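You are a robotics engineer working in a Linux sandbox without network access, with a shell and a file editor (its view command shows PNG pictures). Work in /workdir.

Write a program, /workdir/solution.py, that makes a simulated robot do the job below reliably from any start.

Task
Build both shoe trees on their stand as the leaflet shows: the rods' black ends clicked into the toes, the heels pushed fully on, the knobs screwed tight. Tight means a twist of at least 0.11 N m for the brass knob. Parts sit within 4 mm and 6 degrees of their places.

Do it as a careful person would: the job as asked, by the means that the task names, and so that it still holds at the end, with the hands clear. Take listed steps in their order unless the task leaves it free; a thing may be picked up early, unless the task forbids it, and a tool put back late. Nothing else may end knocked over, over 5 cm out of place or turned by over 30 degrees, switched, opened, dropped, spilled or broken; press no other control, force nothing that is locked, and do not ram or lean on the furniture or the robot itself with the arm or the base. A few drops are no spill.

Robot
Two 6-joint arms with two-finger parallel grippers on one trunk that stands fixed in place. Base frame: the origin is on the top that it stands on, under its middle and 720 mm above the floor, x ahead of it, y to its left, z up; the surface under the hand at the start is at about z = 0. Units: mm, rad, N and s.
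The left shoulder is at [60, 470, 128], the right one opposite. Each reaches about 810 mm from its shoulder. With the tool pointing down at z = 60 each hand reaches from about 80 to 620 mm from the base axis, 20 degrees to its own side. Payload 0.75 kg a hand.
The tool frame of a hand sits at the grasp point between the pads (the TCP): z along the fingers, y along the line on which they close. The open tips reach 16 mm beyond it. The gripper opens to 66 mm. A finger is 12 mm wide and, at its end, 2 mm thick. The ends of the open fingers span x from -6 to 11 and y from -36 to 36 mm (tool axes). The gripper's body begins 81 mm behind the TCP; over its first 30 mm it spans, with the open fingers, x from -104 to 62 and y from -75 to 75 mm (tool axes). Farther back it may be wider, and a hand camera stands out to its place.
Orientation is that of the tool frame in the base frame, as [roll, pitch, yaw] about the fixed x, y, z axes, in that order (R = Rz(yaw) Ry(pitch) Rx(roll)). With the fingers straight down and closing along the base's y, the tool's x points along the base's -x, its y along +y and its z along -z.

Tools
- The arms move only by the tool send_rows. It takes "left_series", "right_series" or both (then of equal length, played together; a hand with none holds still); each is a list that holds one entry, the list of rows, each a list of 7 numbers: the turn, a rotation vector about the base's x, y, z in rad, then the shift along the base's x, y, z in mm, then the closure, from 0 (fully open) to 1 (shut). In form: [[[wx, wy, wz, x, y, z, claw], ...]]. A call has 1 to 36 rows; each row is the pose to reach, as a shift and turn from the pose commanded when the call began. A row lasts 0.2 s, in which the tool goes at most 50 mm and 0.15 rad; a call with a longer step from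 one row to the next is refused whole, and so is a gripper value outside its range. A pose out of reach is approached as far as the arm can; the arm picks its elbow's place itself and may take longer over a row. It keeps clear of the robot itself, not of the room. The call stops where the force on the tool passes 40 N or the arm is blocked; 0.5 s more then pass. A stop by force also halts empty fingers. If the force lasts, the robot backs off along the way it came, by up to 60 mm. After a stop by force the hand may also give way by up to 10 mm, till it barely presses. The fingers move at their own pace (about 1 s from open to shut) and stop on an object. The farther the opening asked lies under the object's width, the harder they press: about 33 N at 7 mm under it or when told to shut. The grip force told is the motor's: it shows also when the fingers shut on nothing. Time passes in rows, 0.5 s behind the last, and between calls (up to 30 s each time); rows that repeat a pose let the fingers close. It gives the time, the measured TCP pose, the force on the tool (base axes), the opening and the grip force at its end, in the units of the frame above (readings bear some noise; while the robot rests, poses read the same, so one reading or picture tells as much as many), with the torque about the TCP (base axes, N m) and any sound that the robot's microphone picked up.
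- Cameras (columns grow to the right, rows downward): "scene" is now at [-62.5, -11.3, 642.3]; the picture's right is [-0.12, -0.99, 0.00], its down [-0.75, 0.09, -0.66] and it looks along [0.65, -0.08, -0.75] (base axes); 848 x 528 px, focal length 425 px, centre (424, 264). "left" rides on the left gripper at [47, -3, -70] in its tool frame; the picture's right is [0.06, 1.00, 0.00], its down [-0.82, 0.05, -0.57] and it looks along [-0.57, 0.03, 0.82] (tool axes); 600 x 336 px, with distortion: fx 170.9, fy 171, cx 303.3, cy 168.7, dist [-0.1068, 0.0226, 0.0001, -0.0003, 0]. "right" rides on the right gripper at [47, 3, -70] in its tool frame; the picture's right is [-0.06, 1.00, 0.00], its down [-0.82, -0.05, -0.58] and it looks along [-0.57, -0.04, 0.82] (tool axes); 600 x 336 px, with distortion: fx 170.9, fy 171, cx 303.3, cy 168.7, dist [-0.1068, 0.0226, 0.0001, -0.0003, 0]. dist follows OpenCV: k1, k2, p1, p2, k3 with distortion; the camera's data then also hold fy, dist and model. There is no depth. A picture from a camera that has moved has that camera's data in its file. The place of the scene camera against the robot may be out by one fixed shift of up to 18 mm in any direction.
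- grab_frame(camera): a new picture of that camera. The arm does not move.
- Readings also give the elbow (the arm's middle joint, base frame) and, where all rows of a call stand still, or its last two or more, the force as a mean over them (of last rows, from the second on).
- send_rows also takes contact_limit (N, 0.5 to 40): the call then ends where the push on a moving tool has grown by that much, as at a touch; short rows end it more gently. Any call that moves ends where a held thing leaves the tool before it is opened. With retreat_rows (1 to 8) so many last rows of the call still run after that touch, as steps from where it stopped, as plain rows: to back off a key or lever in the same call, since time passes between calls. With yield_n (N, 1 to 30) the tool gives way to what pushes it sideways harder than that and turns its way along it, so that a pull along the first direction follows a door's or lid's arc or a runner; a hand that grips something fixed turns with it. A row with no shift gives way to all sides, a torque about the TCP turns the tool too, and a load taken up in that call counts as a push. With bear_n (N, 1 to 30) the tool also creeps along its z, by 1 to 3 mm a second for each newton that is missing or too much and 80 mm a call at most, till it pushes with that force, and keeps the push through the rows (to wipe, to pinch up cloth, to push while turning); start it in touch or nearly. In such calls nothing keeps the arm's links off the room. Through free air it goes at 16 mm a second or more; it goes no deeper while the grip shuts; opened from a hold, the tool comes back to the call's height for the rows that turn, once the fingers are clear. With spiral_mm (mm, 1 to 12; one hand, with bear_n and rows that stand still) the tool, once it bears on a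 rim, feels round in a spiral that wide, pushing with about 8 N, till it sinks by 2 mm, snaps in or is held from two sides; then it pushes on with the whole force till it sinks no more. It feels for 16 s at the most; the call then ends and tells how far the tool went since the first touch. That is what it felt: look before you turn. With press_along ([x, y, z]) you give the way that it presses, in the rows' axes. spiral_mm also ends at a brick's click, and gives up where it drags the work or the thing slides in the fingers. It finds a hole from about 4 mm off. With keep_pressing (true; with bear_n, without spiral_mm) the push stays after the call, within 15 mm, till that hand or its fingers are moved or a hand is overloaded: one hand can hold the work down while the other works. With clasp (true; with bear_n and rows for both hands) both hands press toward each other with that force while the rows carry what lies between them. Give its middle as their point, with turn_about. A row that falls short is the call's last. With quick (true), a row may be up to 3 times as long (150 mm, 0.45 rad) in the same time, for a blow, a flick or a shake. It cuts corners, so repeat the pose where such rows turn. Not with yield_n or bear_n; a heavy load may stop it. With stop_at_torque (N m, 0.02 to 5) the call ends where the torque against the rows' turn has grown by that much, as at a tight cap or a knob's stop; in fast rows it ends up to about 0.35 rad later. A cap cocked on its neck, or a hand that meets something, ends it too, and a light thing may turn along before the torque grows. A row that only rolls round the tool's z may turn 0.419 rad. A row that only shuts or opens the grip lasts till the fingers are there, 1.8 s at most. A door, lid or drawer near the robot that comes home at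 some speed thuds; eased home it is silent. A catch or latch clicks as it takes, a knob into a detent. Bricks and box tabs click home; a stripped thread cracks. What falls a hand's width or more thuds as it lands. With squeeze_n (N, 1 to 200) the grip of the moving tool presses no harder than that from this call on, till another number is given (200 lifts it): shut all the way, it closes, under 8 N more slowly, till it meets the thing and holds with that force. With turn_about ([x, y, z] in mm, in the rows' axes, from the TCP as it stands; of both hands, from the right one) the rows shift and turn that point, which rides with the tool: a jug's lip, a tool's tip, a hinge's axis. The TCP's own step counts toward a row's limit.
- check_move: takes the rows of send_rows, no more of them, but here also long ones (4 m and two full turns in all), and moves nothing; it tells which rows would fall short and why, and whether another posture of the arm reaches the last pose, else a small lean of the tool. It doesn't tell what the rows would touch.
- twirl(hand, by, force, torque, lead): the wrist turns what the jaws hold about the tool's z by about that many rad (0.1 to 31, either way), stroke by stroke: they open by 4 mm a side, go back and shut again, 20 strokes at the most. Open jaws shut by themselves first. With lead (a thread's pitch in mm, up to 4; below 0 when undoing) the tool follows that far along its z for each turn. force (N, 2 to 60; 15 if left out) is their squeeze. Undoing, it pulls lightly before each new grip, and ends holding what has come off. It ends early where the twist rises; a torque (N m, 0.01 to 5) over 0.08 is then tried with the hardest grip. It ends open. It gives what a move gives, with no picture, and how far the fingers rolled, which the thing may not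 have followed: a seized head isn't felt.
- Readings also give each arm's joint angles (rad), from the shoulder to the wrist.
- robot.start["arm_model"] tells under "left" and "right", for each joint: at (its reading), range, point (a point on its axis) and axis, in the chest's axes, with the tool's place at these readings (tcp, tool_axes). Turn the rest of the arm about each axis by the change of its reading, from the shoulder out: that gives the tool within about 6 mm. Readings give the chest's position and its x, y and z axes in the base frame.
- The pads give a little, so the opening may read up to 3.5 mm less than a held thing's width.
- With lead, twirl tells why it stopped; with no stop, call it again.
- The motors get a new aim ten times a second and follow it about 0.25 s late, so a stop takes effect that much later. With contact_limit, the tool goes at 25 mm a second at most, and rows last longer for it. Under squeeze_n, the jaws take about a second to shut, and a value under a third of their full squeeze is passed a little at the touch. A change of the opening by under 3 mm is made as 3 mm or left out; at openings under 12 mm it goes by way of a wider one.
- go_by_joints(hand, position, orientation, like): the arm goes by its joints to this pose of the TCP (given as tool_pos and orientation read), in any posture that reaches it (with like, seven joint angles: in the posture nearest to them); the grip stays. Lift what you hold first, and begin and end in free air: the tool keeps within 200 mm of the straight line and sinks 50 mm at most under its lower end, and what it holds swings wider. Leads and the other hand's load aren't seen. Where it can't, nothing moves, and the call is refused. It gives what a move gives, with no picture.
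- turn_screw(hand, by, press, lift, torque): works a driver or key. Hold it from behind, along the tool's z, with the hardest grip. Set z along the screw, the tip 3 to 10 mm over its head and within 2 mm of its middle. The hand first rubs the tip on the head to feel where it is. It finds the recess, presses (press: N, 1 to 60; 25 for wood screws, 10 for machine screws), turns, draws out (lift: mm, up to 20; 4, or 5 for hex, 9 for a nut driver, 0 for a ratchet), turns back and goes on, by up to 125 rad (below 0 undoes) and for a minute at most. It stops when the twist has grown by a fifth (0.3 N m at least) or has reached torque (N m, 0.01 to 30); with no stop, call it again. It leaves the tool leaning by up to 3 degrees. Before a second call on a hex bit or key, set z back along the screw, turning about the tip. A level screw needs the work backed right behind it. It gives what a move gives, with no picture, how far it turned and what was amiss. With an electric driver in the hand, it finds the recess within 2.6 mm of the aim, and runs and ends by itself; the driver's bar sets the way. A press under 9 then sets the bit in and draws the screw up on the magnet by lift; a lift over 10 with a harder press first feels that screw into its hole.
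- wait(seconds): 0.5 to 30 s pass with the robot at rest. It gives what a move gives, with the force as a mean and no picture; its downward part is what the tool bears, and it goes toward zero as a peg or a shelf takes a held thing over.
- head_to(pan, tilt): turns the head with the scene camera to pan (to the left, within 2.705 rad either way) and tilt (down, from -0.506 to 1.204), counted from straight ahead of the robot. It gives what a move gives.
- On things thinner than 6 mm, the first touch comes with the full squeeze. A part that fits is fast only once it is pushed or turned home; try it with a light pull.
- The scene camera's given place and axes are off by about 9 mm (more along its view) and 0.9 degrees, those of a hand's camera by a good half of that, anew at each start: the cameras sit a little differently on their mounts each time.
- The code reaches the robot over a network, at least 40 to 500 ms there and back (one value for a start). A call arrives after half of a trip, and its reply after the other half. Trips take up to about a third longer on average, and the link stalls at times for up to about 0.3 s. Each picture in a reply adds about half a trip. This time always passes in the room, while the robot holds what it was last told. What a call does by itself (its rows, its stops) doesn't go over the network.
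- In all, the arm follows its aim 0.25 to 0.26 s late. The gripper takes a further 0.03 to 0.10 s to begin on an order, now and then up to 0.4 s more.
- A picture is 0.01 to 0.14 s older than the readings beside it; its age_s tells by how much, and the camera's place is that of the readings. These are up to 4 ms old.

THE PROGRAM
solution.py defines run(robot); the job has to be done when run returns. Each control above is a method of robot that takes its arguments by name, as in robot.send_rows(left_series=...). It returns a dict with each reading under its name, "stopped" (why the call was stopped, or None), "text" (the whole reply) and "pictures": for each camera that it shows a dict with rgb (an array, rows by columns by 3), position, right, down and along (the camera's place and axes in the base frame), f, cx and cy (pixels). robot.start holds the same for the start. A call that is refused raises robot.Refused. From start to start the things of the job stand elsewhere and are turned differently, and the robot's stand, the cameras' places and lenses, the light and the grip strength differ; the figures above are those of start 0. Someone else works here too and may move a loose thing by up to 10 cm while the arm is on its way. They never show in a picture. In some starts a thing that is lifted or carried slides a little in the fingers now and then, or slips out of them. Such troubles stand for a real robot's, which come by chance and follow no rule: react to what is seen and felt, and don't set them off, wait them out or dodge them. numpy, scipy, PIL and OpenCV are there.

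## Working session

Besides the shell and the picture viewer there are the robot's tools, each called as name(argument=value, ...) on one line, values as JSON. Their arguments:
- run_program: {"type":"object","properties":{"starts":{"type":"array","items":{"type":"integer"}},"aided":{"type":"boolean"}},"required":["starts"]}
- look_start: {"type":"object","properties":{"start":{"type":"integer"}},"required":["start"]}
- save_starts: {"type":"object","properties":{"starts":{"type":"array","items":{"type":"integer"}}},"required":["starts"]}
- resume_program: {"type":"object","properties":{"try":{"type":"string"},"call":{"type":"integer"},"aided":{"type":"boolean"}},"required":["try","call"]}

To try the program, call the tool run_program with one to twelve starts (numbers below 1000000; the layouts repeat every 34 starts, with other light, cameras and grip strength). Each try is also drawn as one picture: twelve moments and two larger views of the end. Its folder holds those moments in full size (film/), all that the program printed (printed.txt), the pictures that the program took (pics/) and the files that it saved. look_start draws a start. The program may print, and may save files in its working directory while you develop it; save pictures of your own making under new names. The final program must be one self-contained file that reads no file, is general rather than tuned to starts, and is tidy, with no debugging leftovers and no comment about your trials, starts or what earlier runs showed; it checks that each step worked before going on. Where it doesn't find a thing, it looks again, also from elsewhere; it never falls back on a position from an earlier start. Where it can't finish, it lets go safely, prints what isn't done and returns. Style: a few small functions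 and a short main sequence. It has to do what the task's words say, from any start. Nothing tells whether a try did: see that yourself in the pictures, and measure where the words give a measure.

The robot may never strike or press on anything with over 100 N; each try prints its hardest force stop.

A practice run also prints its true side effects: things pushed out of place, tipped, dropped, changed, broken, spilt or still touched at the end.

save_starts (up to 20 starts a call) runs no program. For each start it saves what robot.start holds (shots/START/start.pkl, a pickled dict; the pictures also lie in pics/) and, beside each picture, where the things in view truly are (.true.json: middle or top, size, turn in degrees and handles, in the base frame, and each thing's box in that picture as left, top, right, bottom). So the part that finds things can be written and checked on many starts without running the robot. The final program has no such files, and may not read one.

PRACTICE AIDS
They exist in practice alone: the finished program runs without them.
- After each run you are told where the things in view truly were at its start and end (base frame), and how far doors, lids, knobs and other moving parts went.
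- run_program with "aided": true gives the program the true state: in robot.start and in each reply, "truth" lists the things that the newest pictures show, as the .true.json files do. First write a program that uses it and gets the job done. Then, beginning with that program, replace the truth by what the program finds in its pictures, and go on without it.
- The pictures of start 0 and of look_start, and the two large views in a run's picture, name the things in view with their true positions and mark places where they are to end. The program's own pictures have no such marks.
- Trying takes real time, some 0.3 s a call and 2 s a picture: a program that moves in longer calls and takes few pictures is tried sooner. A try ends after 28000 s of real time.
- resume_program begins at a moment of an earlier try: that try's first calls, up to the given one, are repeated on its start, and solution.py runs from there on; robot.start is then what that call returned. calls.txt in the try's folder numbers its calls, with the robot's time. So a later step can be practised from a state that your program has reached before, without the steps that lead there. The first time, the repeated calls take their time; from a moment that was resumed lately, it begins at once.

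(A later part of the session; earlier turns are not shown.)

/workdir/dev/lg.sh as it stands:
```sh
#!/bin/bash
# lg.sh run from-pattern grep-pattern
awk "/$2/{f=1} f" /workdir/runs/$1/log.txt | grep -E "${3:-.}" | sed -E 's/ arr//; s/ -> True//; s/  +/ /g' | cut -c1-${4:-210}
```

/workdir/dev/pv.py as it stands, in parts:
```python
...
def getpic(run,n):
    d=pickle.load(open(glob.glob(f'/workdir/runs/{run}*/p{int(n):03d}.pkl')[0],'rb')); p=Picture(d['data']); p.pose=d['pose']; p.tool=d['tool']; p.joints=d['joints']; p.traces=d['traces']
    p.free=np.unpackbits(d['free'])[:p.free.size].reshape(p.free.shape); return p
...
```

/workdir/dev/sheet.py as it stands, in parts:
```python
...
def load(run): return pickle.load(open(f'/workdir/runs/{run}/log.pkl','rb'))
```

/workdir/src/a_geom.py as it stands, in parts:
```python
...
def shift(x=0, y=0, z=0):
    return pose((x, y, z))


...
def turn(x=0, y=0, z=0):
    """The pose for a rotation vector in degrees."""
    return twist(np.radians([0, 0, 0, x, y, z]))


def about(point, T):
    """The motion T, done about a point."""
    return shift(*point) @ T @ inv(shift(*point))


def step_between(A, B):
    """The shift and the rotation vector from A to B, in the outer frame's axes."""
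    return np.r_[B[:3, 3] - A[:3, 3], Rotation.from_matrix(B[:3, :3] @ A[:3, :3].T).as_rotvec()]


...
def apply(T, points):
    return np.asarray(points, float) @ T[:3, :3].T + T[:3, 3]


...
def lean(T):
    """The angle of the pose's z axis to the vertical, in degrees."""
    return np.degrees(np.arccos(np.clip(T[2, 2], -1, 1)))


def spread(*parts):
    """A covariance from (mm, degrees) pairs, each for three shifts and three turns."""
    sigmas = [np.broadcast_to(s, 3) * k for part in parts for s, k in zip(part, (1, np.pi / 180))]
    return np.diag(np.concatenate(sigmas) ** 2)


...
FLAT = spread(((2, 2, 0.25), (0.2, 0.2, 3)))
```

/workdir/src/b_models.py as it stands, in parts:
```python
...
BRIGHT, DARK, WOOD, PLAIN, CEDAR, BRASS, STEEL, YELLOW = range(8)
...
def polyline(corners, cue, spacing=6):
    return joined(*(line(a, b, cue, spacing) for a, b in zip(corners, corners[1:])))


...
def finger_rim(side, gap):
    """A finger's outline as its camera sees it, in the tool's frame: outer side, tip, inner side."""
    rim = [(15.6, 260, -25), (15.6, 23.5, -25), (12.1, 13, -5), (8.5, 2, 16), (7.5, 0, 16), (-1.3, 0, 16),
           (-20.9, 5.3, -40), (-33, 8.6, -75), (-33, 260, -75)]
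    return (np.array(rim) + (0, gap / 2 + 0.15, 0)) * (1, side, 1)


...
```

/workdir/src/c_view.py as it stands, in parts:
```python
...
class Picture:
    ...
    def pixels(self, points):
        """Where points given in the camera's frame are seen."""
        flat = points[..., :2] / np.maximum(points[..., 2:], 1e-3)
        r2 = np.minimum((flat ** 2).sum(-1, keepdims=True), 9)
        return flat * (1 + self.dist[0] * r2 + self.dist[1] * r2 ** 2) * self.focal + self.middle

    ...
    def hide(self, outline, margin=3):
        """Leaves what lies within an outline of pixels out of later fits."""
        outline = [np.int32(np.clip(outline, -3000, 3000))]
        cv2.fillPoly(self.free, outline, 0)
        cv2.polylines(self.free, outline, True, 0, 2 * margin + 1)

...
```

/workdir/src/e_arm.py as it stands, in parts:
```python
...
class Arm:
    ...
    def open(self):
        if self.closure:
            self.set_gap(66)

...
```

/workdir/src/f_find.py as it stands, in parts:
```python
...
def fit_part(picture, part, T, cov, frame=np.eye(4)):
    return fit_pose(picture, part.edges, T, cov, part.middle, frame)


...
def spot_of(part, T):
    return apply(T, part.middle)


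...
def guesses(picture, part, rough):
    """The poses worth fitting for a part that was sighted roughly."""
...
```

```bash
cd /workdir; F='s/^([0-9]+) [0-9]+s /\1 /; s/stand \[.*//; s/> \[[^]]*\]\)/>)/g'; for s in 1 2 5 11 16 27; do dev/lg.sh 020_start$s "> mount_heel" "HEEL|> mount" 330 | python -c "
import sys,re
o='$s:'
for l in sys.stdin:
    if 'mount' in l: o+=' ||'
    m=re.search(r'HEEL (push )?(\S+) <(\S+) (\S+) (\S+) \| h(\S+)',l)
    if m: o+=' %s%s(%s %s %s)'%('p' if m[1] else 'dx',m[2],m[3],m[4],m[5])
print(o)"; done;  dev/lg.sh 020_start27 "> seat_toe" "fit_part|toe at|set_gap left 0|take" 330 | sed -E "$F" | head -9;  grep -h "toe at" runs/020*/log.txt | sed -E 's/.*toe at//' | tr '\n' ' '
```

```text
1: || dx0(1.1 -20.2 -0.3) dx0(1.1 -20.1 -0.3) dx2(2.9 -21.2 -0.3) dx-2(-1.3 -20.7 -0.4) dx4(4.9 -21.3 -0.1) dx-4(-2.8 -20.9 -0.6) || dx0(1.5 -19.6 -0.1) dx0(-0.2 -14.6 -0.4) p6(0.7 3.6 -0.1) p10(1.1 4.0 -0.1) || dx0(-0.5 -14.4 -0.4) p6(0.0 1.9 -0.3) p10(0.1 2.1 -0.2)
2: || dx0(0.4 -15.9 -2.0) p6(1.2 3.3 -2.2) p10(1.3 3.6 -2.2) || dx0(0.9 -15.4 -1.0) p6(0.9 2.7 -0.9) p10(1.1 2.7 -0.8)
5: || dx0(2.1 -20.9 -0.5) dx0(0.4 -19.6 -0.4) dx2(2.6 -20.9 -0.5) dx-2(-1.1 -16.8 -0.5) p6(0.1 3.4 -0.7) p10(0.3 3.4 -0.7) || dx0(-0.7 -14.2 -0.7) p6(0.3 2.8 -0.8) p10(0.9 2.8 -0.7)
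11: || dx0(-0.2 -17.3 -0.4) p6(1.2 3.5 -0.4) p10(1.3 3.8 -0.2) || dx0(1.3 -14.5 -0.5) p6(1.0 3.8 -0.8) p10(1.4 3.9 -0.7)
16: || dx0(2.1 -20.0 -0.0) dx0(2.4 -20.0 -0.0) dx2(5.1 -20.0 -0.0) dx-2(-0.7 -15.7 -0.1) p6(1.4 4.1 -0.2) p10(2.0 4.4 -0.1) || dx0(0.4 -21.2 -0.7) dx0(-0.3 -21.2 -0.8) dx2(1.1 -13.5 -0.1) p6(0.0 3.0 -0.3) p10(-0.1 3.2 -0.3)
27: || dx0(-1.0 -16.3 -0.2) p6(0.8 2.9 -0.4) p10(1.0 2.9 -0.3) || dx0(1.3 -18.7 -0.6) dx0(0.8 -15.5 -0.4) p6(1.2 2.9 -0.5) p10(1.3 3.1 -0.6)
56 fit_part pic25 Toe <58.5 200.4 13.7 | h2.2 z(-1.3 2.7 +)> -> Fit(0.97 n92 <58.5 200.4 13.7 | h2.2 z(-1.3 2.7 +)>)
57 > take left Toe <58.5 200.4 13.7 | h2.2 z(-1.3 2.7 +)> <-0.0 26.7 30.1 | h-90.0 z(0.0 -20.0 -)>
61 fit_part pic26 Toe <58.5 200.4 13.7 | h2.2 z(-1.3 2.7 +)> -> Fit(0.73 n65 <61.7 201.3 12.7 | h4.6 z(-1.4 2.3 +)>)
63 fit_part pic27 Toe <58.5 200.4 13.7 | h2.2 z(-1.3 2.7 +)> -> Fit(0.51 n42 <60.5 201.2 13.0 | h3.6 z(-1.4 2.3 +)>)
66 set_gap left 0 -> gap 61.80 N 32.70
67 fit_part pic28 Toe <-14.5 0.2 36.2 | h-90.2 z(-20.1 0.1 -)> <57.2 227.3 41.4 | h-87.9 z(2.1 -22.7 -)> -> Fit(0.80 n47 <-12.7 1.6 40.4 | h-92.6 z(-25.4 0.7 -)>)
67 take -> 
70 fit_part pic29 Toe <-12.7 1.6 40.4 | h-92.6 z(-25.4 0.7 -)> <47.4 35.9 98.1 | h-90.0 z(-0.0 -26.6 -)> -> Fit(0.79 n48 <-12.1 0.9 40.9 | h-91.6 z(-24.7 0.4 -)>)
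73 fit_part pic30 Toe <-12.7 1.6 40.4 | h-92.6 z(-25.4 0.7 -)> <48.8 35.9 74.9 | h-90.2 z(-0.0 -27.5 -)> -> Fit(0.82 n50 <-12.5 1.2 41.2 | h-91.9 z(-25.2 0.4 -)>)
 <49.3 17.4 27.6 | h0.0 z(-0.2 0.6 +)>  <-50.5 15.9 26.4 | h-0.4 z(-0.3 0.3 +)>  <49.6 16.3 27.1 | h-0.5 z(-0.6 0.4 +)>  <-50.8 16.2 26.7 | h-0.4 z(0.1 0.2 +)>  <49.6 15.1 27.8 | h-0.6 z(-0.4 0.5 +)>  <-49.7 16.1 28.3 | h-0.0 z(-0.4 0.3 +)>  <48.9 16.6 26.6 | h-0.5 z(-0.4 0.1 +)>  <-50.7 16.1 26.7 | h-0.4 z(-0.3 0.6 +)>  <50.1 16.7 30.7 | h-0.3 z(-0.2 0.3 +)>  <49.1 16.2 26.0 | h-0.7 z(-0.2 -0.0 +)>  <-50.0 15.7 26.7 | h-0.2 z(-0.6 0.6 +)>  <49.6 16.2 26.5 | h-0.3 z(-0.3 0.2 +)>  <-51.2 16.6 26.6 | h-0.6 z(-0.2 0.3 +)>  <49.3 16.6 25.8 | h-0.5 z(-0.1 0.0 +)>  <-50.0 17.6 27.8 | h-0.1 z(-0.0 0.1 +)>  <49.0 16.4 27.8 | h-0.2 z(-0.5 0.5 +)>  <-51.0 15.9 29.0 | h-0.5 z(-0.3 0.3 +)> 
```

```bash
cd /workdir/dev; cat > t34.py <<'E'
from pv import *
import re,core
core.note=lambda *a:None
np.set_printoptions(precision=1,suppress=True,linewidth=200)
def truths(run,n):
    d=pickle.load(open(f'/workdir/runs/{run}/p{int(n):03d}.pkl','rb')); t=d['truth']; return t['things'] if isinstance(t,dict) else t
def cases(pat,kinds):
  for f in sorted(glob.glob(f'/workdir/runs/{pat}*/log.txt')):
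    run=f.split('/')[-2]
    for l in open(f):
        m=re.search(r' recognise pic(\d+) (\w+) <(\S+) (\S+) (\S+) \| h(\S+)',l)
        if m and m[2] in kinds: yield run,int(m[1]),getattr(core,m[2]),shift(*map(float,m.groups()[2:5]))@turn(z=float(m[6]))
if __name__=='__main__':
  for run,n,part,rough in cases(sys.argv[1],('Toe','Heel')):
    p=getpic(run,n); p.free[:]=1
    for side in (-1,1): p.hide(p.pixels(apply(inv(p.pose)@p.tool,polyline(finger_rim(side,66),DARK,3)[0])))
    L,F=[],[]
    for guess in guesses(p,part,rough):
        loose=fit_part(p,part,guess,spread(((4,4,3),(5,5,8)))); L.append(fit_part(p,part,loose.pose,spread((2,3))))
        flat=shift(*spot_of(part,loose.pose)[:2]-spot_of(part,guess)[:2])@guess
        flat=about(spot_of(part,flat),turn(z=np.degrees(step_between(guess,loose.pose)[5])))@flat
        F.append(fit_part(p,part,flat,FLAT))
    l,f=max(L,key=lambda f:f.share),max(F,key=lambda f:f.share)
    T=truths(run,n); s=[t for t in T if t['name']=='shoe tree stand']; S=np.array([345,25 if int(run[9:]) in(5,28) else -25,0]) if not s else np.r_[s[0]['centre'][:2],0]
    mid=(0,57.5,26) if part is Toe else (0,0,26)
    t=min((t for t in T if part.name in t['name']),key=lambda t:norm(t['centre']-S-apply(l.pose,mid))); c=t['centre']-S
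    print(run[9:],part.name,c,'tilt',t.get('tilt'),'loose %.2f'%l.share,apply(l.pose,mid)-c,'%.0f'%lean(l.pose),'flat %.2f'%f.share,apply(f.pose,mid)-c,'LOOSE' if l.share>f.share+.04 else '')
E
python t34.py 020
```

```text
1 toe [ 57. 257.  35.] tilt 90 loose 0.92 [0.2 1.  1. ] 0 flat 0.89 [0.5 0.7 0.3] 
1 toe [-57. 257.  35.] tilt 90 loose 0.96 [0.1 0.7 1.1] 1 flat 0.95 [0.2 0.8 0.3] 
1 heel [ -75. -397.   35.] tilt 0 loose 0.00 [0.1 1.3 0. ] 0 flat 0.00 [0.1 1.3 0. ] 
1 heel [  53. -120.   58.] tilt 0 loose 0.12 [7.  3.7 7.8] 26 flat 0.09 [1.2 0.  0.6] Traceback (most recent call last):
  File "/workdir/dev/t34.py", line 16, in <module>
    for side in (-1,1): p.hide(p.pixels(apply(inv(p.pose)@p.tool,polyline(finger_rim(side,66),DARK,3)[0])))
                                              ~~~~~~~~~~~^~~~~~~
ValueError: matmul: Input operand 1 does not have enough dimensions (has 0, gufunc core with signature (n?,k),(k,m?)->(n?,m?) requires 1)
```

```bash
cd /workdir/dev; sed -i "s|glob.glob(f'/workdir/runs/{run}\*/p{int(n):03d}.pkl')\[0\]|f'/workdir/runs/{run}/p{int(n):03d}.pkl'|" pv.py; python t34.py 020
```

```text
1 toe [ 57. 257.  35.] tilt 90 loose 0.95 [0.2 1.1 1.6] 1 flat 0.89 [0.7 0.9 0.4] LOOSE
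1 toe [-57. 257.  35.] tilt 90 loose 1.00 [0.7 1.  1.6] 1 flat 1.00 [1.  0.9 0.4] 
1 heel [ -75. -397.   35.] tilt 0 loose 0.89 [-0.1  0.  -1.3] 0 flat 0.90 [-0.8 -0.1 -0.1] 
1 heel [  53. -120.   58.] tilt 0 loose 0.94 [ 0.3 -0.5 -0.7] 1 flat 0.93 [-0.2 -0.9  0.4] 
1 heel [-167. -358.   31.] tilt 12 loose 0.94 [-2.4  0.6 -0.2] 11 flat 0.58 [-2.3  0.4 -4.8] LOOSE
11 toe [ 57. 257.  35.] tilt 90 loose 0.93 [0.1 1.  1.1] 0 flat 0.90 [0.5 0.7 0.3] 
11 toe [-57. 257.  35.] tilt 90 loose 0.95 [0.1 0.7 1.1] 1 flat 0.95 [0.2 0.8 0.3] 
11 heel [  57. -383.   35.] tilt 0 loose 1.00 [ 0.2  3.2 -0.8] 1 flat 0.99 [-0.1  3.1 -0.1] 
11 heel [-134. -463.   26.] tilt 0 loose 0.88 [-1.9  3.6 -0.9] 0 flat 0.88 [-1.7  3.  -0.1] 
16 toe [ 57. 257.  35.] tilt 90 loose 0.92 [0.5 0.5 1.3] 1 flat 0.87 [1.2 0.2 0.3] LOOSE
16 toe [-57. 257.  35.] tilt 90 loose 1.00 [0.9 1.4 1.7] 1 flat 0.99 [1.2 1.2 0.4] 
16 heel [-164. -296.   31.] tilt 13 loose 1.00 [-3.1  3.8 -1. ] 13 flat 0.49 [-4.4  0.5 -4.9] LOOSE
16 heel [  31. -441.   31.] tilt 12 loose 0.96 [-0.8 -1.1 -2.1] 11 flat 0.55 [-2.4 -4.1 -4.9] LOOSE
2 toe [ 57. 257.  35.] tilt 90 loose 0.93 [-0.8  1.7  0.8] 2 flat 0.90 [0.1 1.  0.2] 
2 toe [-57. 257.  35.] tilt 90 loose 0.98 [-0.1  0.8  1.2] 1 flat 0.95 [0.2 0.7 0.3] 
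2 heel [-163. -259.   31.] tilt 13 loose 0.93 [-0.9  0.9 -1.5] 13 flat 0.42 [-1.4  3.4 -4.9] LOOSE
2 heel [-131. -444.   31.] tilt 12 loose 0.95 [-1.4  4.  -1.7] 12 flat 0.43 [-3.8  5.2 -4.8] LOOSE
27 toe [ 57. 257.  35.] tilt 90 loose 0.98 [-1.2  2.   1.9] 3 flat 0.92 [0.  0.7 0.4] LOOSE
27 toe [ 54. 256.  35.] tilt 90 loose 0.95 [-1.   1.5  1.5] 3 flat 0.93 [0.2 0.5 0.3] 
27 toe [-57. 257.  35.] tilt 90 loose 0.99 [-0.7  1.3  1.7] 2 flat 0.96 [0.4 0.4 0.4] 
27 heel [-171. -286.   30.] tilt 11 loose 0.98 [-1. -0. -0.] 10 flat 0.52 [-2.7  0.8 -3.8] LOOSE
27 heel [ -68. -405.   35.] tilt 0 loose 0.94 [-1.   2.7  0.7] 4 flat 0.94 [-0.1  3.1 -0. ] 
28 toe [ 57. 257.  35.] tilt 90 loose 1.00 [-0.3  1.2  1.3] 0 flat 0.96 [0.1 0.9 0.4] 
28 toe [-57. 257.  35.] tilt 90 loose 1.00 [-0.4  0.9  1.7] 0 flat 1.00 [0.1 0.6 0.4] 
3 toe [ 57. 257.  35.] tilt 90 loose 0.93 [-0.2  1.4  1.2] 0 flat 0.90 [0.3 1.1 0.4] 
3 toe [-57. 257.  35.] tilt 90 loose 1.00 [0.5 0.8 1.4] 1 flat 0.99 [0.8 0.7 0.3] 
5 toe [ 57. 257.  35.] tilt 90 loose 0.98 [-0.4  1.4  2.1] 1 flat 0.93 [0.5 1.  0.5] LOOSE
5 toe [-57. 257.  35.] tilt 90 loose 1.00 [0.5 1.1 2. ] 1 flat 1.00 [0.7 0.8 0.5] 
5 toe [-53. 208.  46.] tilt 78 loose 0.95 [-0.4  0.6  2.4] 11 flat 0.56 [  1.8  -3.8 -10.9] LOOSE
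5 heel [-131. -323.   35.] tilt 0 loose 0.95 [ 0.8  0.9 -1. ] 1 flat 0.91 [ 1.1  0.6 -0.2] LOOSE
5 heel [   8. -465.   26.] tilt 0 loose 0.96 [ 2.2 -0.3 -2.1] 1 flat 0.91 [ 1.1 -0.1 -0.3] LOOSE
```

```bash
cd /workdir; ls; wc -l src/*.py; cat build.sh; ls dev | head -80
```

```text
__pycache__
build.sh
dev
pics
runs
shots
solution.py
src
start0
v
   87 src/a_geom.py
  216 src/b_models.py
  150 src/c_view.py
  101 src/d_chain.py
  242 src/e_arm.py
  177 src/f_find.py
  280 src/g_bench.py
  396 src/h_steps.py
 1649 total
#!/bin/bash
# build.sh [final | extra.py]
cd /workdir
if [ "$1" = final ]; then cat src/*.py | grep -v '# dev$' > solution.py; else cat src/*.py dev/hooks.py $1 > solution.py; fi
python -m py_compile solution.py && wc -l solution.py
an1.py
an2.py
base0.py
base1.py
core.py
g1.py
g2.py
g3.py
g4.py
g5.py
g6.py
go.py
hooks.py
k1.py
k2.py
k3.py
k4.py
k5.py
kin.py
kv.py
lay.py
lg.sh
poses.pkl
pv.py
shape.py
sheet.py
sol_020.py
src_013
t1.py
t10.py
t11.py
t12.py
t13.py
t14.py
t15.py
t2.py
t20.py
t21.py
t22.py
t23.py
t24.py
t25.py
t26.py
t27.py
t28.py
t29.py
t3.py
t30.py
t31.py
t32.py
t33.py
t34.py
t4.py
t5.py
t6.py
t7.py
t8.py
t9.py
vis0.py
x1.py
x2.py
x3.py
x4.py
x5.py
z1.py
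```

```bash
cd /workdir; cat src/a_geom.py src/b_models.py src/c_view.py
```

```text
"""Builds two shoe trees on their stand: toes, rods, heels, knobs.

Poses are 4 x 4 matrices in the stand's frame (mm): the origin lies on the table
under the stand's middle, y points to the toes' tips and z up. Each arm is
calibrated to that frame by fitting the stand's edges in its camera's pictures.
"""
from contextlib import suppress

import cv2
import numpy as np
from numpy.linalg import inv, norm
from scipy.spatial.transform import Rotation

cv2.setNumThreads(1)


class Failed(Exception):
    """A step could not be done."""


# ---------------------------------------------------------------- poses

def pose(position=(0, 0, 0), rotation=np.eye(3)):
    T = np.eye(4)
    T[:3, :3], T[:3, 3] = rotation, position
    return T


def shift(x=0, y=0, z=0):
    return pose((x, y, z))


def twist(step):
    """The pose for a shift and a rotation vector."""
    return pose(step[:3], cv2.Rodrigues(np.array(step[3:6], float))[0])


def turn(x=0, y=0, z=0):
    """The pose for a rotation vector in degrees."""
    return twist(np.radians([0, 0, 0, x, y, z]))


def about(point, T):
    """The motion T, done about a point."""
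    return shift(*point) @ T @ inv(shift(*point))


def step_between(A, B):
    """The shift and the rotation vector from A to B, in the outer frame's axes."""
    return np.r_[B[:3, 3] - A[:3, 3], Rotation.from_matrix(B[:3, :3] @ A[:3, :3].T).as_rotvec()]


def stepped(T, step):
    return pose(T[:3, 3] + step[:3], twist(step)[:3, :3] @ T[:3, :3])


def apply(T, points):
    return np.asarray(points, float) @ T[:3, :3].T + T[:3, 3]


def unit(vectors):
    return vectors / (norm(vectors, axis=-1, keepdims=True) + 1e-12)


def heading(T):
    """How far the pose's y axis is turned from the frame's y, in degrees."""
    return np.degrees(np.arctan2(-T[0, 1], T[1, 1]))


def lean(T):
    """The angle of the pose's z axis to the vertical, in degrees."""
    return np.degrees(np.arccos(np.clip(T[2, 2], -1, 1)))


def spread(*parts):
    """A covariance from (mm, degrees) pairs, each for three shifts and three turns."""
    sigmas = [np.broadcast_to(s, 3) * k for part in parts for s, k in zip(part, (1, np.pi / 180))]
    return np.diag(np.concatenate(sigmas) ** 2)


def hand(yaw=0, pitch=0, roll=0):
    """Fingers down, the camera looking along x turned by yaw; pitch lifts the fingers toward that side."""
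    return turn(z=yaw) @ turn(x=roll) @ turn(y=180 - pitch)


FLAT = spread(((2, 2, 0.25), (0.2, 0.2, 3)))



# ---------------------------------------------------------------- shapes

# Edges are (points, directions, cues). A cue tells what is seen to the left of the direction.
BRIGHT, DARK, WOOD, PLAIN, CEDAR, BRASS, STEEL, YELLOW = range(8)

BOARD_TOP, STAND_TOP, RECESS_FLOOR = 9, 32.6, 26.6
BOARD = np.array([(x, y, BOARD_TOP) for x, y in ((-145, -420), (145, -420), (145, 420), (-145, 420))])
RECESS = [(31.2, 14.6), (32.9, 38), (34.4, 64), (31.5, 92.6), (23, 115), (15.7, 123.5)]
WALL, LEAFLETS = -630, 158
TREES = (50, -50)
BORES = (15, -15)
TOE_BORE_HEIGHT, HEEL_BORE_HEIGHT, HEEL_HEIGHT, STUD_TOP = 20.3, 14, 44, 52
TOE_BACK, TOE_TO_HEEL = 16, 99


def line(a, b, cue, spacing=6):
    a, b = np.array(a, float), np.array(b, float)
    count = max(2, round(norm(b - a) / spacing))
    points = a + (b - a) * (np.arange(count)[:, None] + 0.5) / count
    return points, np.tile(unit(b - a), (count, 1)), np.full(count, cue)


def polyline(corners, cue, spacing=6):
    return joined(*(line(a, b, cue, spacing) for a, b in zip(corners, corners[1:])))


def joined(*edges):
    return tuple(np.concatenate(parts) for parts in zip(*edges))


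def ring(middle, radius, axis, count=24):
    """Points round a frame axis, anticlockwise as seen from its positive end."""
    angles = np.arange(count) * 2 * np.pi / count
    flat = np.c_[np.zeros(count), np.cos(angles), np.sin(angles)]
    return np.array(middle, float) + radius * np.roll(flat, axis, 1)


def turned(axis, *profile):
    """A body of revolution about a frame axis, from (place, radius) pairs."""
    return np.vstack([ring(place * np.eye(3)[axis], radius, axis) for place, radius in profile])


def domed(*sections):
    """A body with a flat underside along y, from (place, half width, height) sections."""
    arch = [(0.97, 0), *((np.cos(a) ** 0.74, 0.3 + 0.7 * np.sin(a) ** 0.94) for a in np.linspace(0, 1.57, 14))]
    return np.array([(side * u * w, y, v * h) for y, w, h in sections for u, v in arch for side in (-1, 1)])


def outline(body, eye, cue, spacing=3, without=None):
    """The silhouette of a convex body, less what overlaps another one."""
    along = unit(body.mean(0) - eye)
    right = unit(np.cross(along, np.eye(3)[np.abs(along).argmin()]))

    def flat(points):
        seen = (points - eye) @ np.array([right, np.cross(along, right), along]).T
        return np.float32(norm(body.mean(0) - eye) * seen[:, :2] / np.maximum(seen[:, 2:], 1))

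    hull = cv2.convexHull(flat(body), clockwise=True, returnPoints=False)[:, 0]
    corners = body[np.r_[hull, hull[0]]]
    walked = np.r_[0, np.cumsum(norm(np.diff(flat(corners), axis=0), axis=1))]
    stops = np.arange(spacing / 2, walked[-1], spacing)
    k = np.searchsorted(walked, stops) - 1
    a, b = corners[k], corners[k + 1]
    points = a + (b - a) * ((stops - walked[k]) / np.diff(walked)[k])[:, None]
    keep = np.ones(len(k), bool)
    if without is not None:
        other = cv2.convexHull(flat(without))
        keep = np.array([cv2.pointPolygonTest(other, point, True) < -0.5 for point in flat(points).tolist()])
    return points[keep], unit(b - a)[keep], np.full(keep.sum(), cue)


def bore(middle, radius, facing, eye, axis=1):
    """The dark mouth of a bore in a face that looks along a frame axis (facing 1) or against it (-1)."""
    points = ring(middle, radius, axis, 16)[::facing]
    edge = points, unit(np.roll(points, -1, 0) - np.roll(points, 1, 0)), np.full(len(points), DARK)
    return edge if facing * unit(eye - middle)[axis] > 0.25 else tuple(part[:0] for part in edge)


def stand_edges(eye):
    z = STAND_TOP
    edges = [line((100.3, -138, z), (100.3, 125, z), WOOD if eye[0] < 100 else BRIGHT),
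             line((-100.3, 125, z), (-100.3, -138, z), WOOD if eye[0] > -100 else BRIGHT),
             line((-88, -150.3, z), (88, -150.3, z), WOOD if eye[1] > -150 else BRIGHT, 4)]
    for a, b in zip(BOARD, np.roll(BOARD, -1, 0)):
        if np.cross(b - a, eye - a)[2] > 0:
            edges.append(line(a, b, DARK, 10))
    edges.append(line((-85, 132.5, 48), (85, 132.5, 48), BRIGHT) if eye[1] < 120 else
                 line((85, 147, 48), (-85, 147, 48), BRIGHT))
    for x in TREES:
        rim = [(x - w, y, z) for w, y in RECESS[::-1]] + [(x + w, y, z) for w, y in RECESS]
        edges.append(polyline(rim, DARK))
    return joined(*edges)


def ground(points):
    """The height of the stand, the board or the table under points."""
    x, y = np.abs(np.asarray(points).T[:2])
    return np.select([(x < 100) & (y < 150), (x < 145) & (y < 420)], [STAND_TOP, BOARD_TOP], 0)


def outside(points, body):
    """How far points lie outside the box round a body."""
    return np.maximum(np.min(body, 0) - points, points - np.max(body, 0)).max(-1)


def hand_points(gap):
    """Points on the fingers, the camera and the front of the hand, in the tool's frame."""
    sections = (16, -1.3, 8, 2), (5, -5, 10, 8), (-5, -9, 12, 13), (-25, -16, 16, 24)
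    fingers = [(x, gap / 2 + y, z) for z, *xs, thickness in sections for x in xs for y in (0, thickness)]
    body = [(x, y, -81) for x in (-104, -62, -20, 20, 62) for y in (20, 75)]
    half = np.array([*fingers, (64, 25, -58), (80, 25, -77), *body])
    return np.vstack([half, half * (1, -1, 1)])


def finger_rim(side, gap):
    """A finger's outline as its camera sees it, in the tool's frame: outer side, tip, inner side."""
    rim = [(15.6, 260, -25), (15.6, 23.5, -25), (12.1, 13, -5), (8.5, 2, 16), (7.5, 0, 16), (-1.3, 0, 16),
           (-20.9, 5.3, -40), (-33, 8.6, -75), (-33, 260, -75)]
    return (np.array(rim) + (0, gap / 2 + 0.15, 0)) * (1, side, 1)


def finger_edges(gap):
    rims = [finger_rim(side, gap)[2:7][::side] for side in (-1, 1)]
    return joined(*(polyline(rim, DARK, 2.5) for rim in rims))


class Toe:
    """Its frame: the middle of the back face's lower edge, y to the tip."""
    name, cue = 'toe', CEDAR
    middle, rests, width, opening = np.array([0, 48, 19]), [np.eye(4)], 63, 66
    grips = [shift(0, 24, 14) @ hand(-90 * side, pitch * side) @ shift(-3, 0, -16)
             for side in (1, -1) for pitch in (20, 35, 5, -15)]
    body = domed((0.6, 28.9, 54.7), (24, 31.3, 49.8), (49, 32.9, 41.8), (75, 30.3, 32),
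                 (97.5, 23, 25.8), (109.5, 12.5, 19.9), (115, 4.5, 16.5))

    @classmethod
    def edges(cls, eye):
        return joined(outline(cls.body, eye, CEDAR), *(bore((x, 0, TOE_BORE_HEIGHT), 3.8, -1, eye) for x in BORES))


class SeatedToe(Toe):
    """The recess hides its foot."""

    @classmethod
    def edges(cls, eye):
        edges = Toe.edges(eye)
        return [values[edges[0][:, 2] > 8] for values in edges]


class Rod:
    """Its frame: the shoulder between the steel and the black end, y to the black end."""
    name, cue = 'rod', STEEL
    middle, rests, width, opening = np.array([0, -44, 0]), [np.eye(4)], 10, 28
    grips = [shift(y=-50) @ hand(90, 15) @ shift(-3, 0, depth - 16) for depth in (8, 3.3)]
    steel = turned(1, (-96, 3.7), (-95, 4.6), (0, 4.6))
    tip = turned(1, (0, 3.5), (19.5, 3.5), (20, 3))
    body = np.vstack([steel, tip])

    @classmethod
    def edges(cls, eye):
        steel = outline(cls.steel, eye, STEEL, 0.7, cls.tip)
        keep = (steel[0][:, 1] < -94.9) | (np.arange(len(steel[0])) % 6 == 0)
        return joined([part[keep] for part in steel], outline(cls.tip, eye, DARK, 1.5, cls.steel))

    @classmethod
    def tip_edges(cls, eye):
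        return outline(cls.tip, eye, PLAIN, 0.8, cls.steel)


class RoddedToe(Toe):
    """A seated toe with its two rods."""

    @classmethod
    def edges(cls, eye):
        rods = [outline(Rod.steel + (x, 1.5, TOE_BORE_HEIGHT), eye, STEEL, 2) for x in BORES]
        edges = joined(outline(cls.body, eye, CEDAR), *rods)
        return [values[edges[0][:, 2] > 8] for values in edges]


class Heel:
    """Its frame: the middle of its underside, y to the face with the bores."""
    name, cue = 'heel', CEDAR
    middle, rests, width, opening = np.array([0, 2, 22]), [np.eye(4)], 52, 66
    grips = [shift(0, 8 * (yaw % 180 > 0), 22) @ hand(yaw, pitch) @ shift(-3, 0, -16)
             for pitch in sorted(range(-40, 50, 10), key=abs) for yaw in (90, -90, 0, 180)]
    plan = [(26, 26), *((26 * np.cos(a), -26 * np.sin(a)) for a in np.linspace(0, np.pi, 25)), (-26, 26)]
    body = np.array([(x, y, z) for x, y in plan for z in (0, HEEL_HEIGHT)])
    stud = turned(2, (HEEL_HEIGHT + 1, 2.4), (HEEL_HEIGHT + 7.5, 2.4))

    @classmethod
    def edges(cls, eye):
        stud = outline(cls.stud, eye, YELLOW, 2, None if eye[2] > HEEL_HEIGHT else cls.body)
        bores = (bore((x, 26, HEEL_BORE_HEIGHT), 5.6, 1, eye) for x in BORES)
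        return joined(outline(cls.body, eye, CEDAR, 3, None), stud, *bores)


class Knob:
    """Its frame: the mouth of its thread, z to the top of its head."""
    name, cue = 'knob', BRASS
    middle, width, opening = np.array([0, 0, 13]), 23, 46
    rests = [np.eye(4), turn(x=180), *(turn(z=yaw) @ turn(x=90) for yaw in range(0, 360, 24))]
    grips = [shift(z=14.5) @ hand(yaw, pitch) @ shift(-3, 0, -12.5)
             for pitch in sorted(range(-170, 190, 10), key=abs) for yaw in range(0, 360, 30)]
    grips += [shift(z=11) @ turn(y=90) @ hand(yaw, pitch) @ shift(-3, 0, -12.5)
              for pitch in range(0, 360, 15) for yaw in (90, -90)]
    screwing_grips = [shift(z=4) @ hand(yaw) @ shift(-0.5, 0, -16) for yaw in range(0, 360, 30)]
    head = turned(2, (9, 10.5), (10.5, 11.4), (19.3, 11.4), (22, 9.5))
    neck = turned(2, (0, 6.6), (9, 6.6))
    body = np.vstack([head, neck])

    @classmethod
    def edges(cls, eye):
        return joined(outline(cls.head, eye, YELLOW, 1.5, cls.neck), outline(cls.neck, eye, YELLOW, 1, cls.head),
                      bore(np.zeros(3), 2.6, -1, eye, 2))

# ---------------------------------------------------------------- pictures

def ramp(values, low, high):
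    return np.clip((values - low) / (high - low), 0, 1)


class Picture:
    """A picture with its lens, its camera's pose and maps of what each pixel may be."""

    def __init__(self, data):
        axes = np.array([data['right'], data['down'], data['along']]).T
        self.pose = pose(data['position'], Rotation.from_matrix(axes).as_matrix())
        self.focal = np.array([data['f'], data.get('fy', data['f'])])
        self.middle = np.array([data['cx'], data['cy']])
        self.dist = np.array(data.get('dist', np.zeros(5)))[:2]
        rgb = cv2.GaussianBlur(data['rgb'].astype(np.float32), (0, 0), 0.6)
        self.rgb = rgb * self.white_balance(rgb)
        self.maps = self.materials(cv2.GaussianBlur(self.rgb, (0, 0), 0.7))
        self.free = np.ones(rgb.shape[:2], np.uint8)

    @staticmethod
    def white_balance(rgb):
        pixels = rgb[::4, ::4].reshape(-1, 3)
        pixels = pixels[(pixels.mean(1) > 55) & (pixels.max(1) < 250)]
        tints = pixels / pixels.mean(1, keepdims=True)
        tint = np.ones(3)
        for width in (0.3, 0.15, 0.08):
            near = norm(tints - tint, axis=1) < width
            if near.sum() > 50:
                tint = np.median(tints[near], axis=0)
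        return (1 / tint).astype(np.float32)

    @staticmethod
    def materials(rgb):
        r, g, b = np.moveaxis(rgb, 2, 0)
        total = r + g + b + 15
        wood = ramp((r - b) / total, 0.035, 0.1)
        redness = (r - 1.8 * g + 0.8 * b) / total
        cedar = wood * ramp(redness, 0.015, 0.05) * ramp(-redness, -0.36, -0.28)
        brass = ramp((g - b) / total, 0.17, 0.25) * ramp(-redness, 0.01, 0.06)
        light = np.log(total) * 1.5
        return np.dstack([light, -light, wood, -wood, cedar, brass, light - 1.5 * wood, 4 * (g - b) / total])

    def pixels(self, points):
        """Where points given in the camera's frame are seen."""
        flat = points[..., :2] / np.maximum(points[..., 2:], 1e-3)
        r2 = np.minimum((flat ** 2).sum(-1, keepdims=True), 9)
        return flat * (1 + self.dist[0] * r2 + self.dist[1] * r2 ** 2) * self.focal + self.middle

    def project(self, points):
        return self.pixels(apply(inv(self.pose), points))

    def rays(self, pixels):
        bent = (np.asarray(pixels, float) - self.middle) / self.focal
        flat = bent
        for _ in range(20):
            r2 = (flat ** 2).sum(-1, keepdims=True)
            flat = (flat + bent / (1 + self.dist[0] * r2 + self.dist[1] * r2 ** 2)) / 2
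        return unit(np.concatenate([flat, np.ones_like(r2)], -1)) @ self.pose[:3, :3].T

    def on_level(self, pixels, z):
        rays, eye = self.rays(pixels), self.pose[:3, 3]
        return eye + rays * (z - eye[2]) / np.minimum(rays[..., 2:], -1e-3)

    @staticmethod
    def sample(image, pixels):
        grid = np.clip(pixels, -5, 2000).reshape(len(pixels), -1, 2).astype(np.float32)
        return cv2.remap(image, grid, None, cv2.INTER_LINEAR).reshape(*pixels.shape[:-1], -1)

    def sees(self, pixels):
        u, v = np.moveaxis(np.rint(np.clip(pixels, 0, 2000)).astype(int), -1, 0)
        rows, columns = self.free.shape
        inside = (u > 2) & (u < columns - 3) & (v > 2) & (v < rows - 3)
        return inside & (self.free[v * inside, u * inside] > 0)

    def hide(self, outline, margin=3):
        """Leaves what lies within an outline of pixels out of later fits."""
        outline = [np.int32(np.clip(outline, -3000, 3000))]
        cv2.fillPoly(self.free, outline, 0)
        cv2.polylines(self.free, outline, True, 0, 2 * margin + 1)

    def cover(self, part, T, margin=3):
        self.hide(cv2.convexHull(np.float32(self.project(apply(T, part.body)))), margin)

    def from_above(self, image, xs, ys, z):
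        """A map of the picture laid out on a level, with x down its rows."""
        pixels = self.project(np.stack(np.broadcast_arrays(xs[:, None], ys, z), -1))
        return self.sample(np.ascontiguousarray(image), pixels)[..., 0] * self.sees(pixels)

    def find_edges(self, pixels, normals, cues, reach):
        """Looks along each normal for the edge that has its cue on the inner side."""
        steps = np.arange(-np.ceil(reach.max()) - 3, np.ceil(reach.max()) + 3.1, 0.5)
        line = pixels[:, None] + steps[:, None] * normals[:, None]
        beside = (normals[:, ::-1] * [1.2, -1.2])[:, None]
        colour = sum(self.sample(self.rgb, line + k * beside) for k in (-1, 0, 1)) / 3
        cue = np.zeros(line.shape[:2])
        for kind in np.unique(cues):
            layer = np.ascontiguousarray(self.maps[..., kind])
            cue[cues == kind] = self.sample(layer, line[cues == kind])[..., 0]
        slope = norm(colour[:, 5:-3] - colour[:, 3:-5], axis=2)
        contrast = np.clip(cue[:, :-8] - cue[:, 8:], 0, 1)
        offsets = steps[4:-4]
        peak = (slope >= np.roll(slope, 1, 1)) & (slope >= np.roll(slope, -1, 1))
        peak &= (np.abs(offsets) <= reach[:, None]) & (contrast > 0.1) & (slope > 3)
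        score = peak * contrast * np.sqrt(slope) * np.exp(-(offsets / reach[:, None]) ** 2)
        best, rows = np.clip(score.argmax(1), 1, len(offsets) - 2), np.arange(len(pixels))
        a, b, c = (slope[rows, best + k] for k in (-1, 0, 1))
        offset = offsets[best] + 0.5 * np.clip((a - c) / (2 * (a - 2 * b + c) - 1e-9), -1, 1)
        found = pixels + offset[:, None] * normals
        return found, (score[rows, best] > 0) & self.sees(found)


class Fit:
    """Fits a model's edges to a picture.

    `place(x)` is the model's pose in the camera's frame; x has a Gaussian prior.
    `edges(eye)` gives points, directions and cues of the edges seen from `eye`.
    `share` is the part of the visible edge points that were found where the fit puts them.
    """

    def __init__(self, picture, edges, place, mean, cov, start=None):
        self.x, self.cov = np.array(mean if start is None else start, float), cov
        self.share, self.count = 0.0, 0
        prior, delta = inv(cov), np.sqrt(np.diag(cov)) * 1e-3
        for narrowing in (1, 0.6, 0.35, 0.2, 0.1, 0):
            T = place(self.x)
            points, directions, cues = edges(inv(T)[:3, 3])
            pixels = picture.pixels(apply(T, points))
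            seen = picture.sees(pixels) & (apply(T, points)[:, 2] > 15)
            if seen.sum() < 6:
                return
            points, directions, cues, pixels = points[seen], directions[seen], cues[seen], pixels[seen]
            normals = unit(picture.pixels(apply(T, points + directions)) - pixels)[:, ::-1] * [-1, 1]
            moved = [picture.pixels(apply(place(self.x + d), points)) - pixels for d in np.diag(delta)]
            J = (np.array(moved) * normals).sum(2).T / delta
            reach = np.clip(3 * np.sqrt(((J @ cov) * J).sum(1)), 2.5, 30)
            reach = np.maximum(narrowing * reach, 2.5)
            found, valid = picture.find_edges(pixels, normals, cues, reach)
            gaps, step = ((found - pixels) * normals).sum(1), np.zeros(len(mean))
            noise = 0.3 ** 2 * (1 + valid.sum() / 20)
            for width in (3, 1.5, 1, 1, 1):
                weights = valid / (1 + ((gaps - J @ step) / (width * reach / 5)) ** 2) / noise
                self.cov = inv(prior + (J.T * weights) @ J)
                step = self.cov @ (J.T @ (weights * gaps) - prior @ (self.x - mean))
            self.x = self.x + step
        good = valid & (np.abs(gaps - J @ step) < 1)
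        self.share, self.count = good.mean(), int(good.sum())
        self.trace = pixels, found, good  # dev
```

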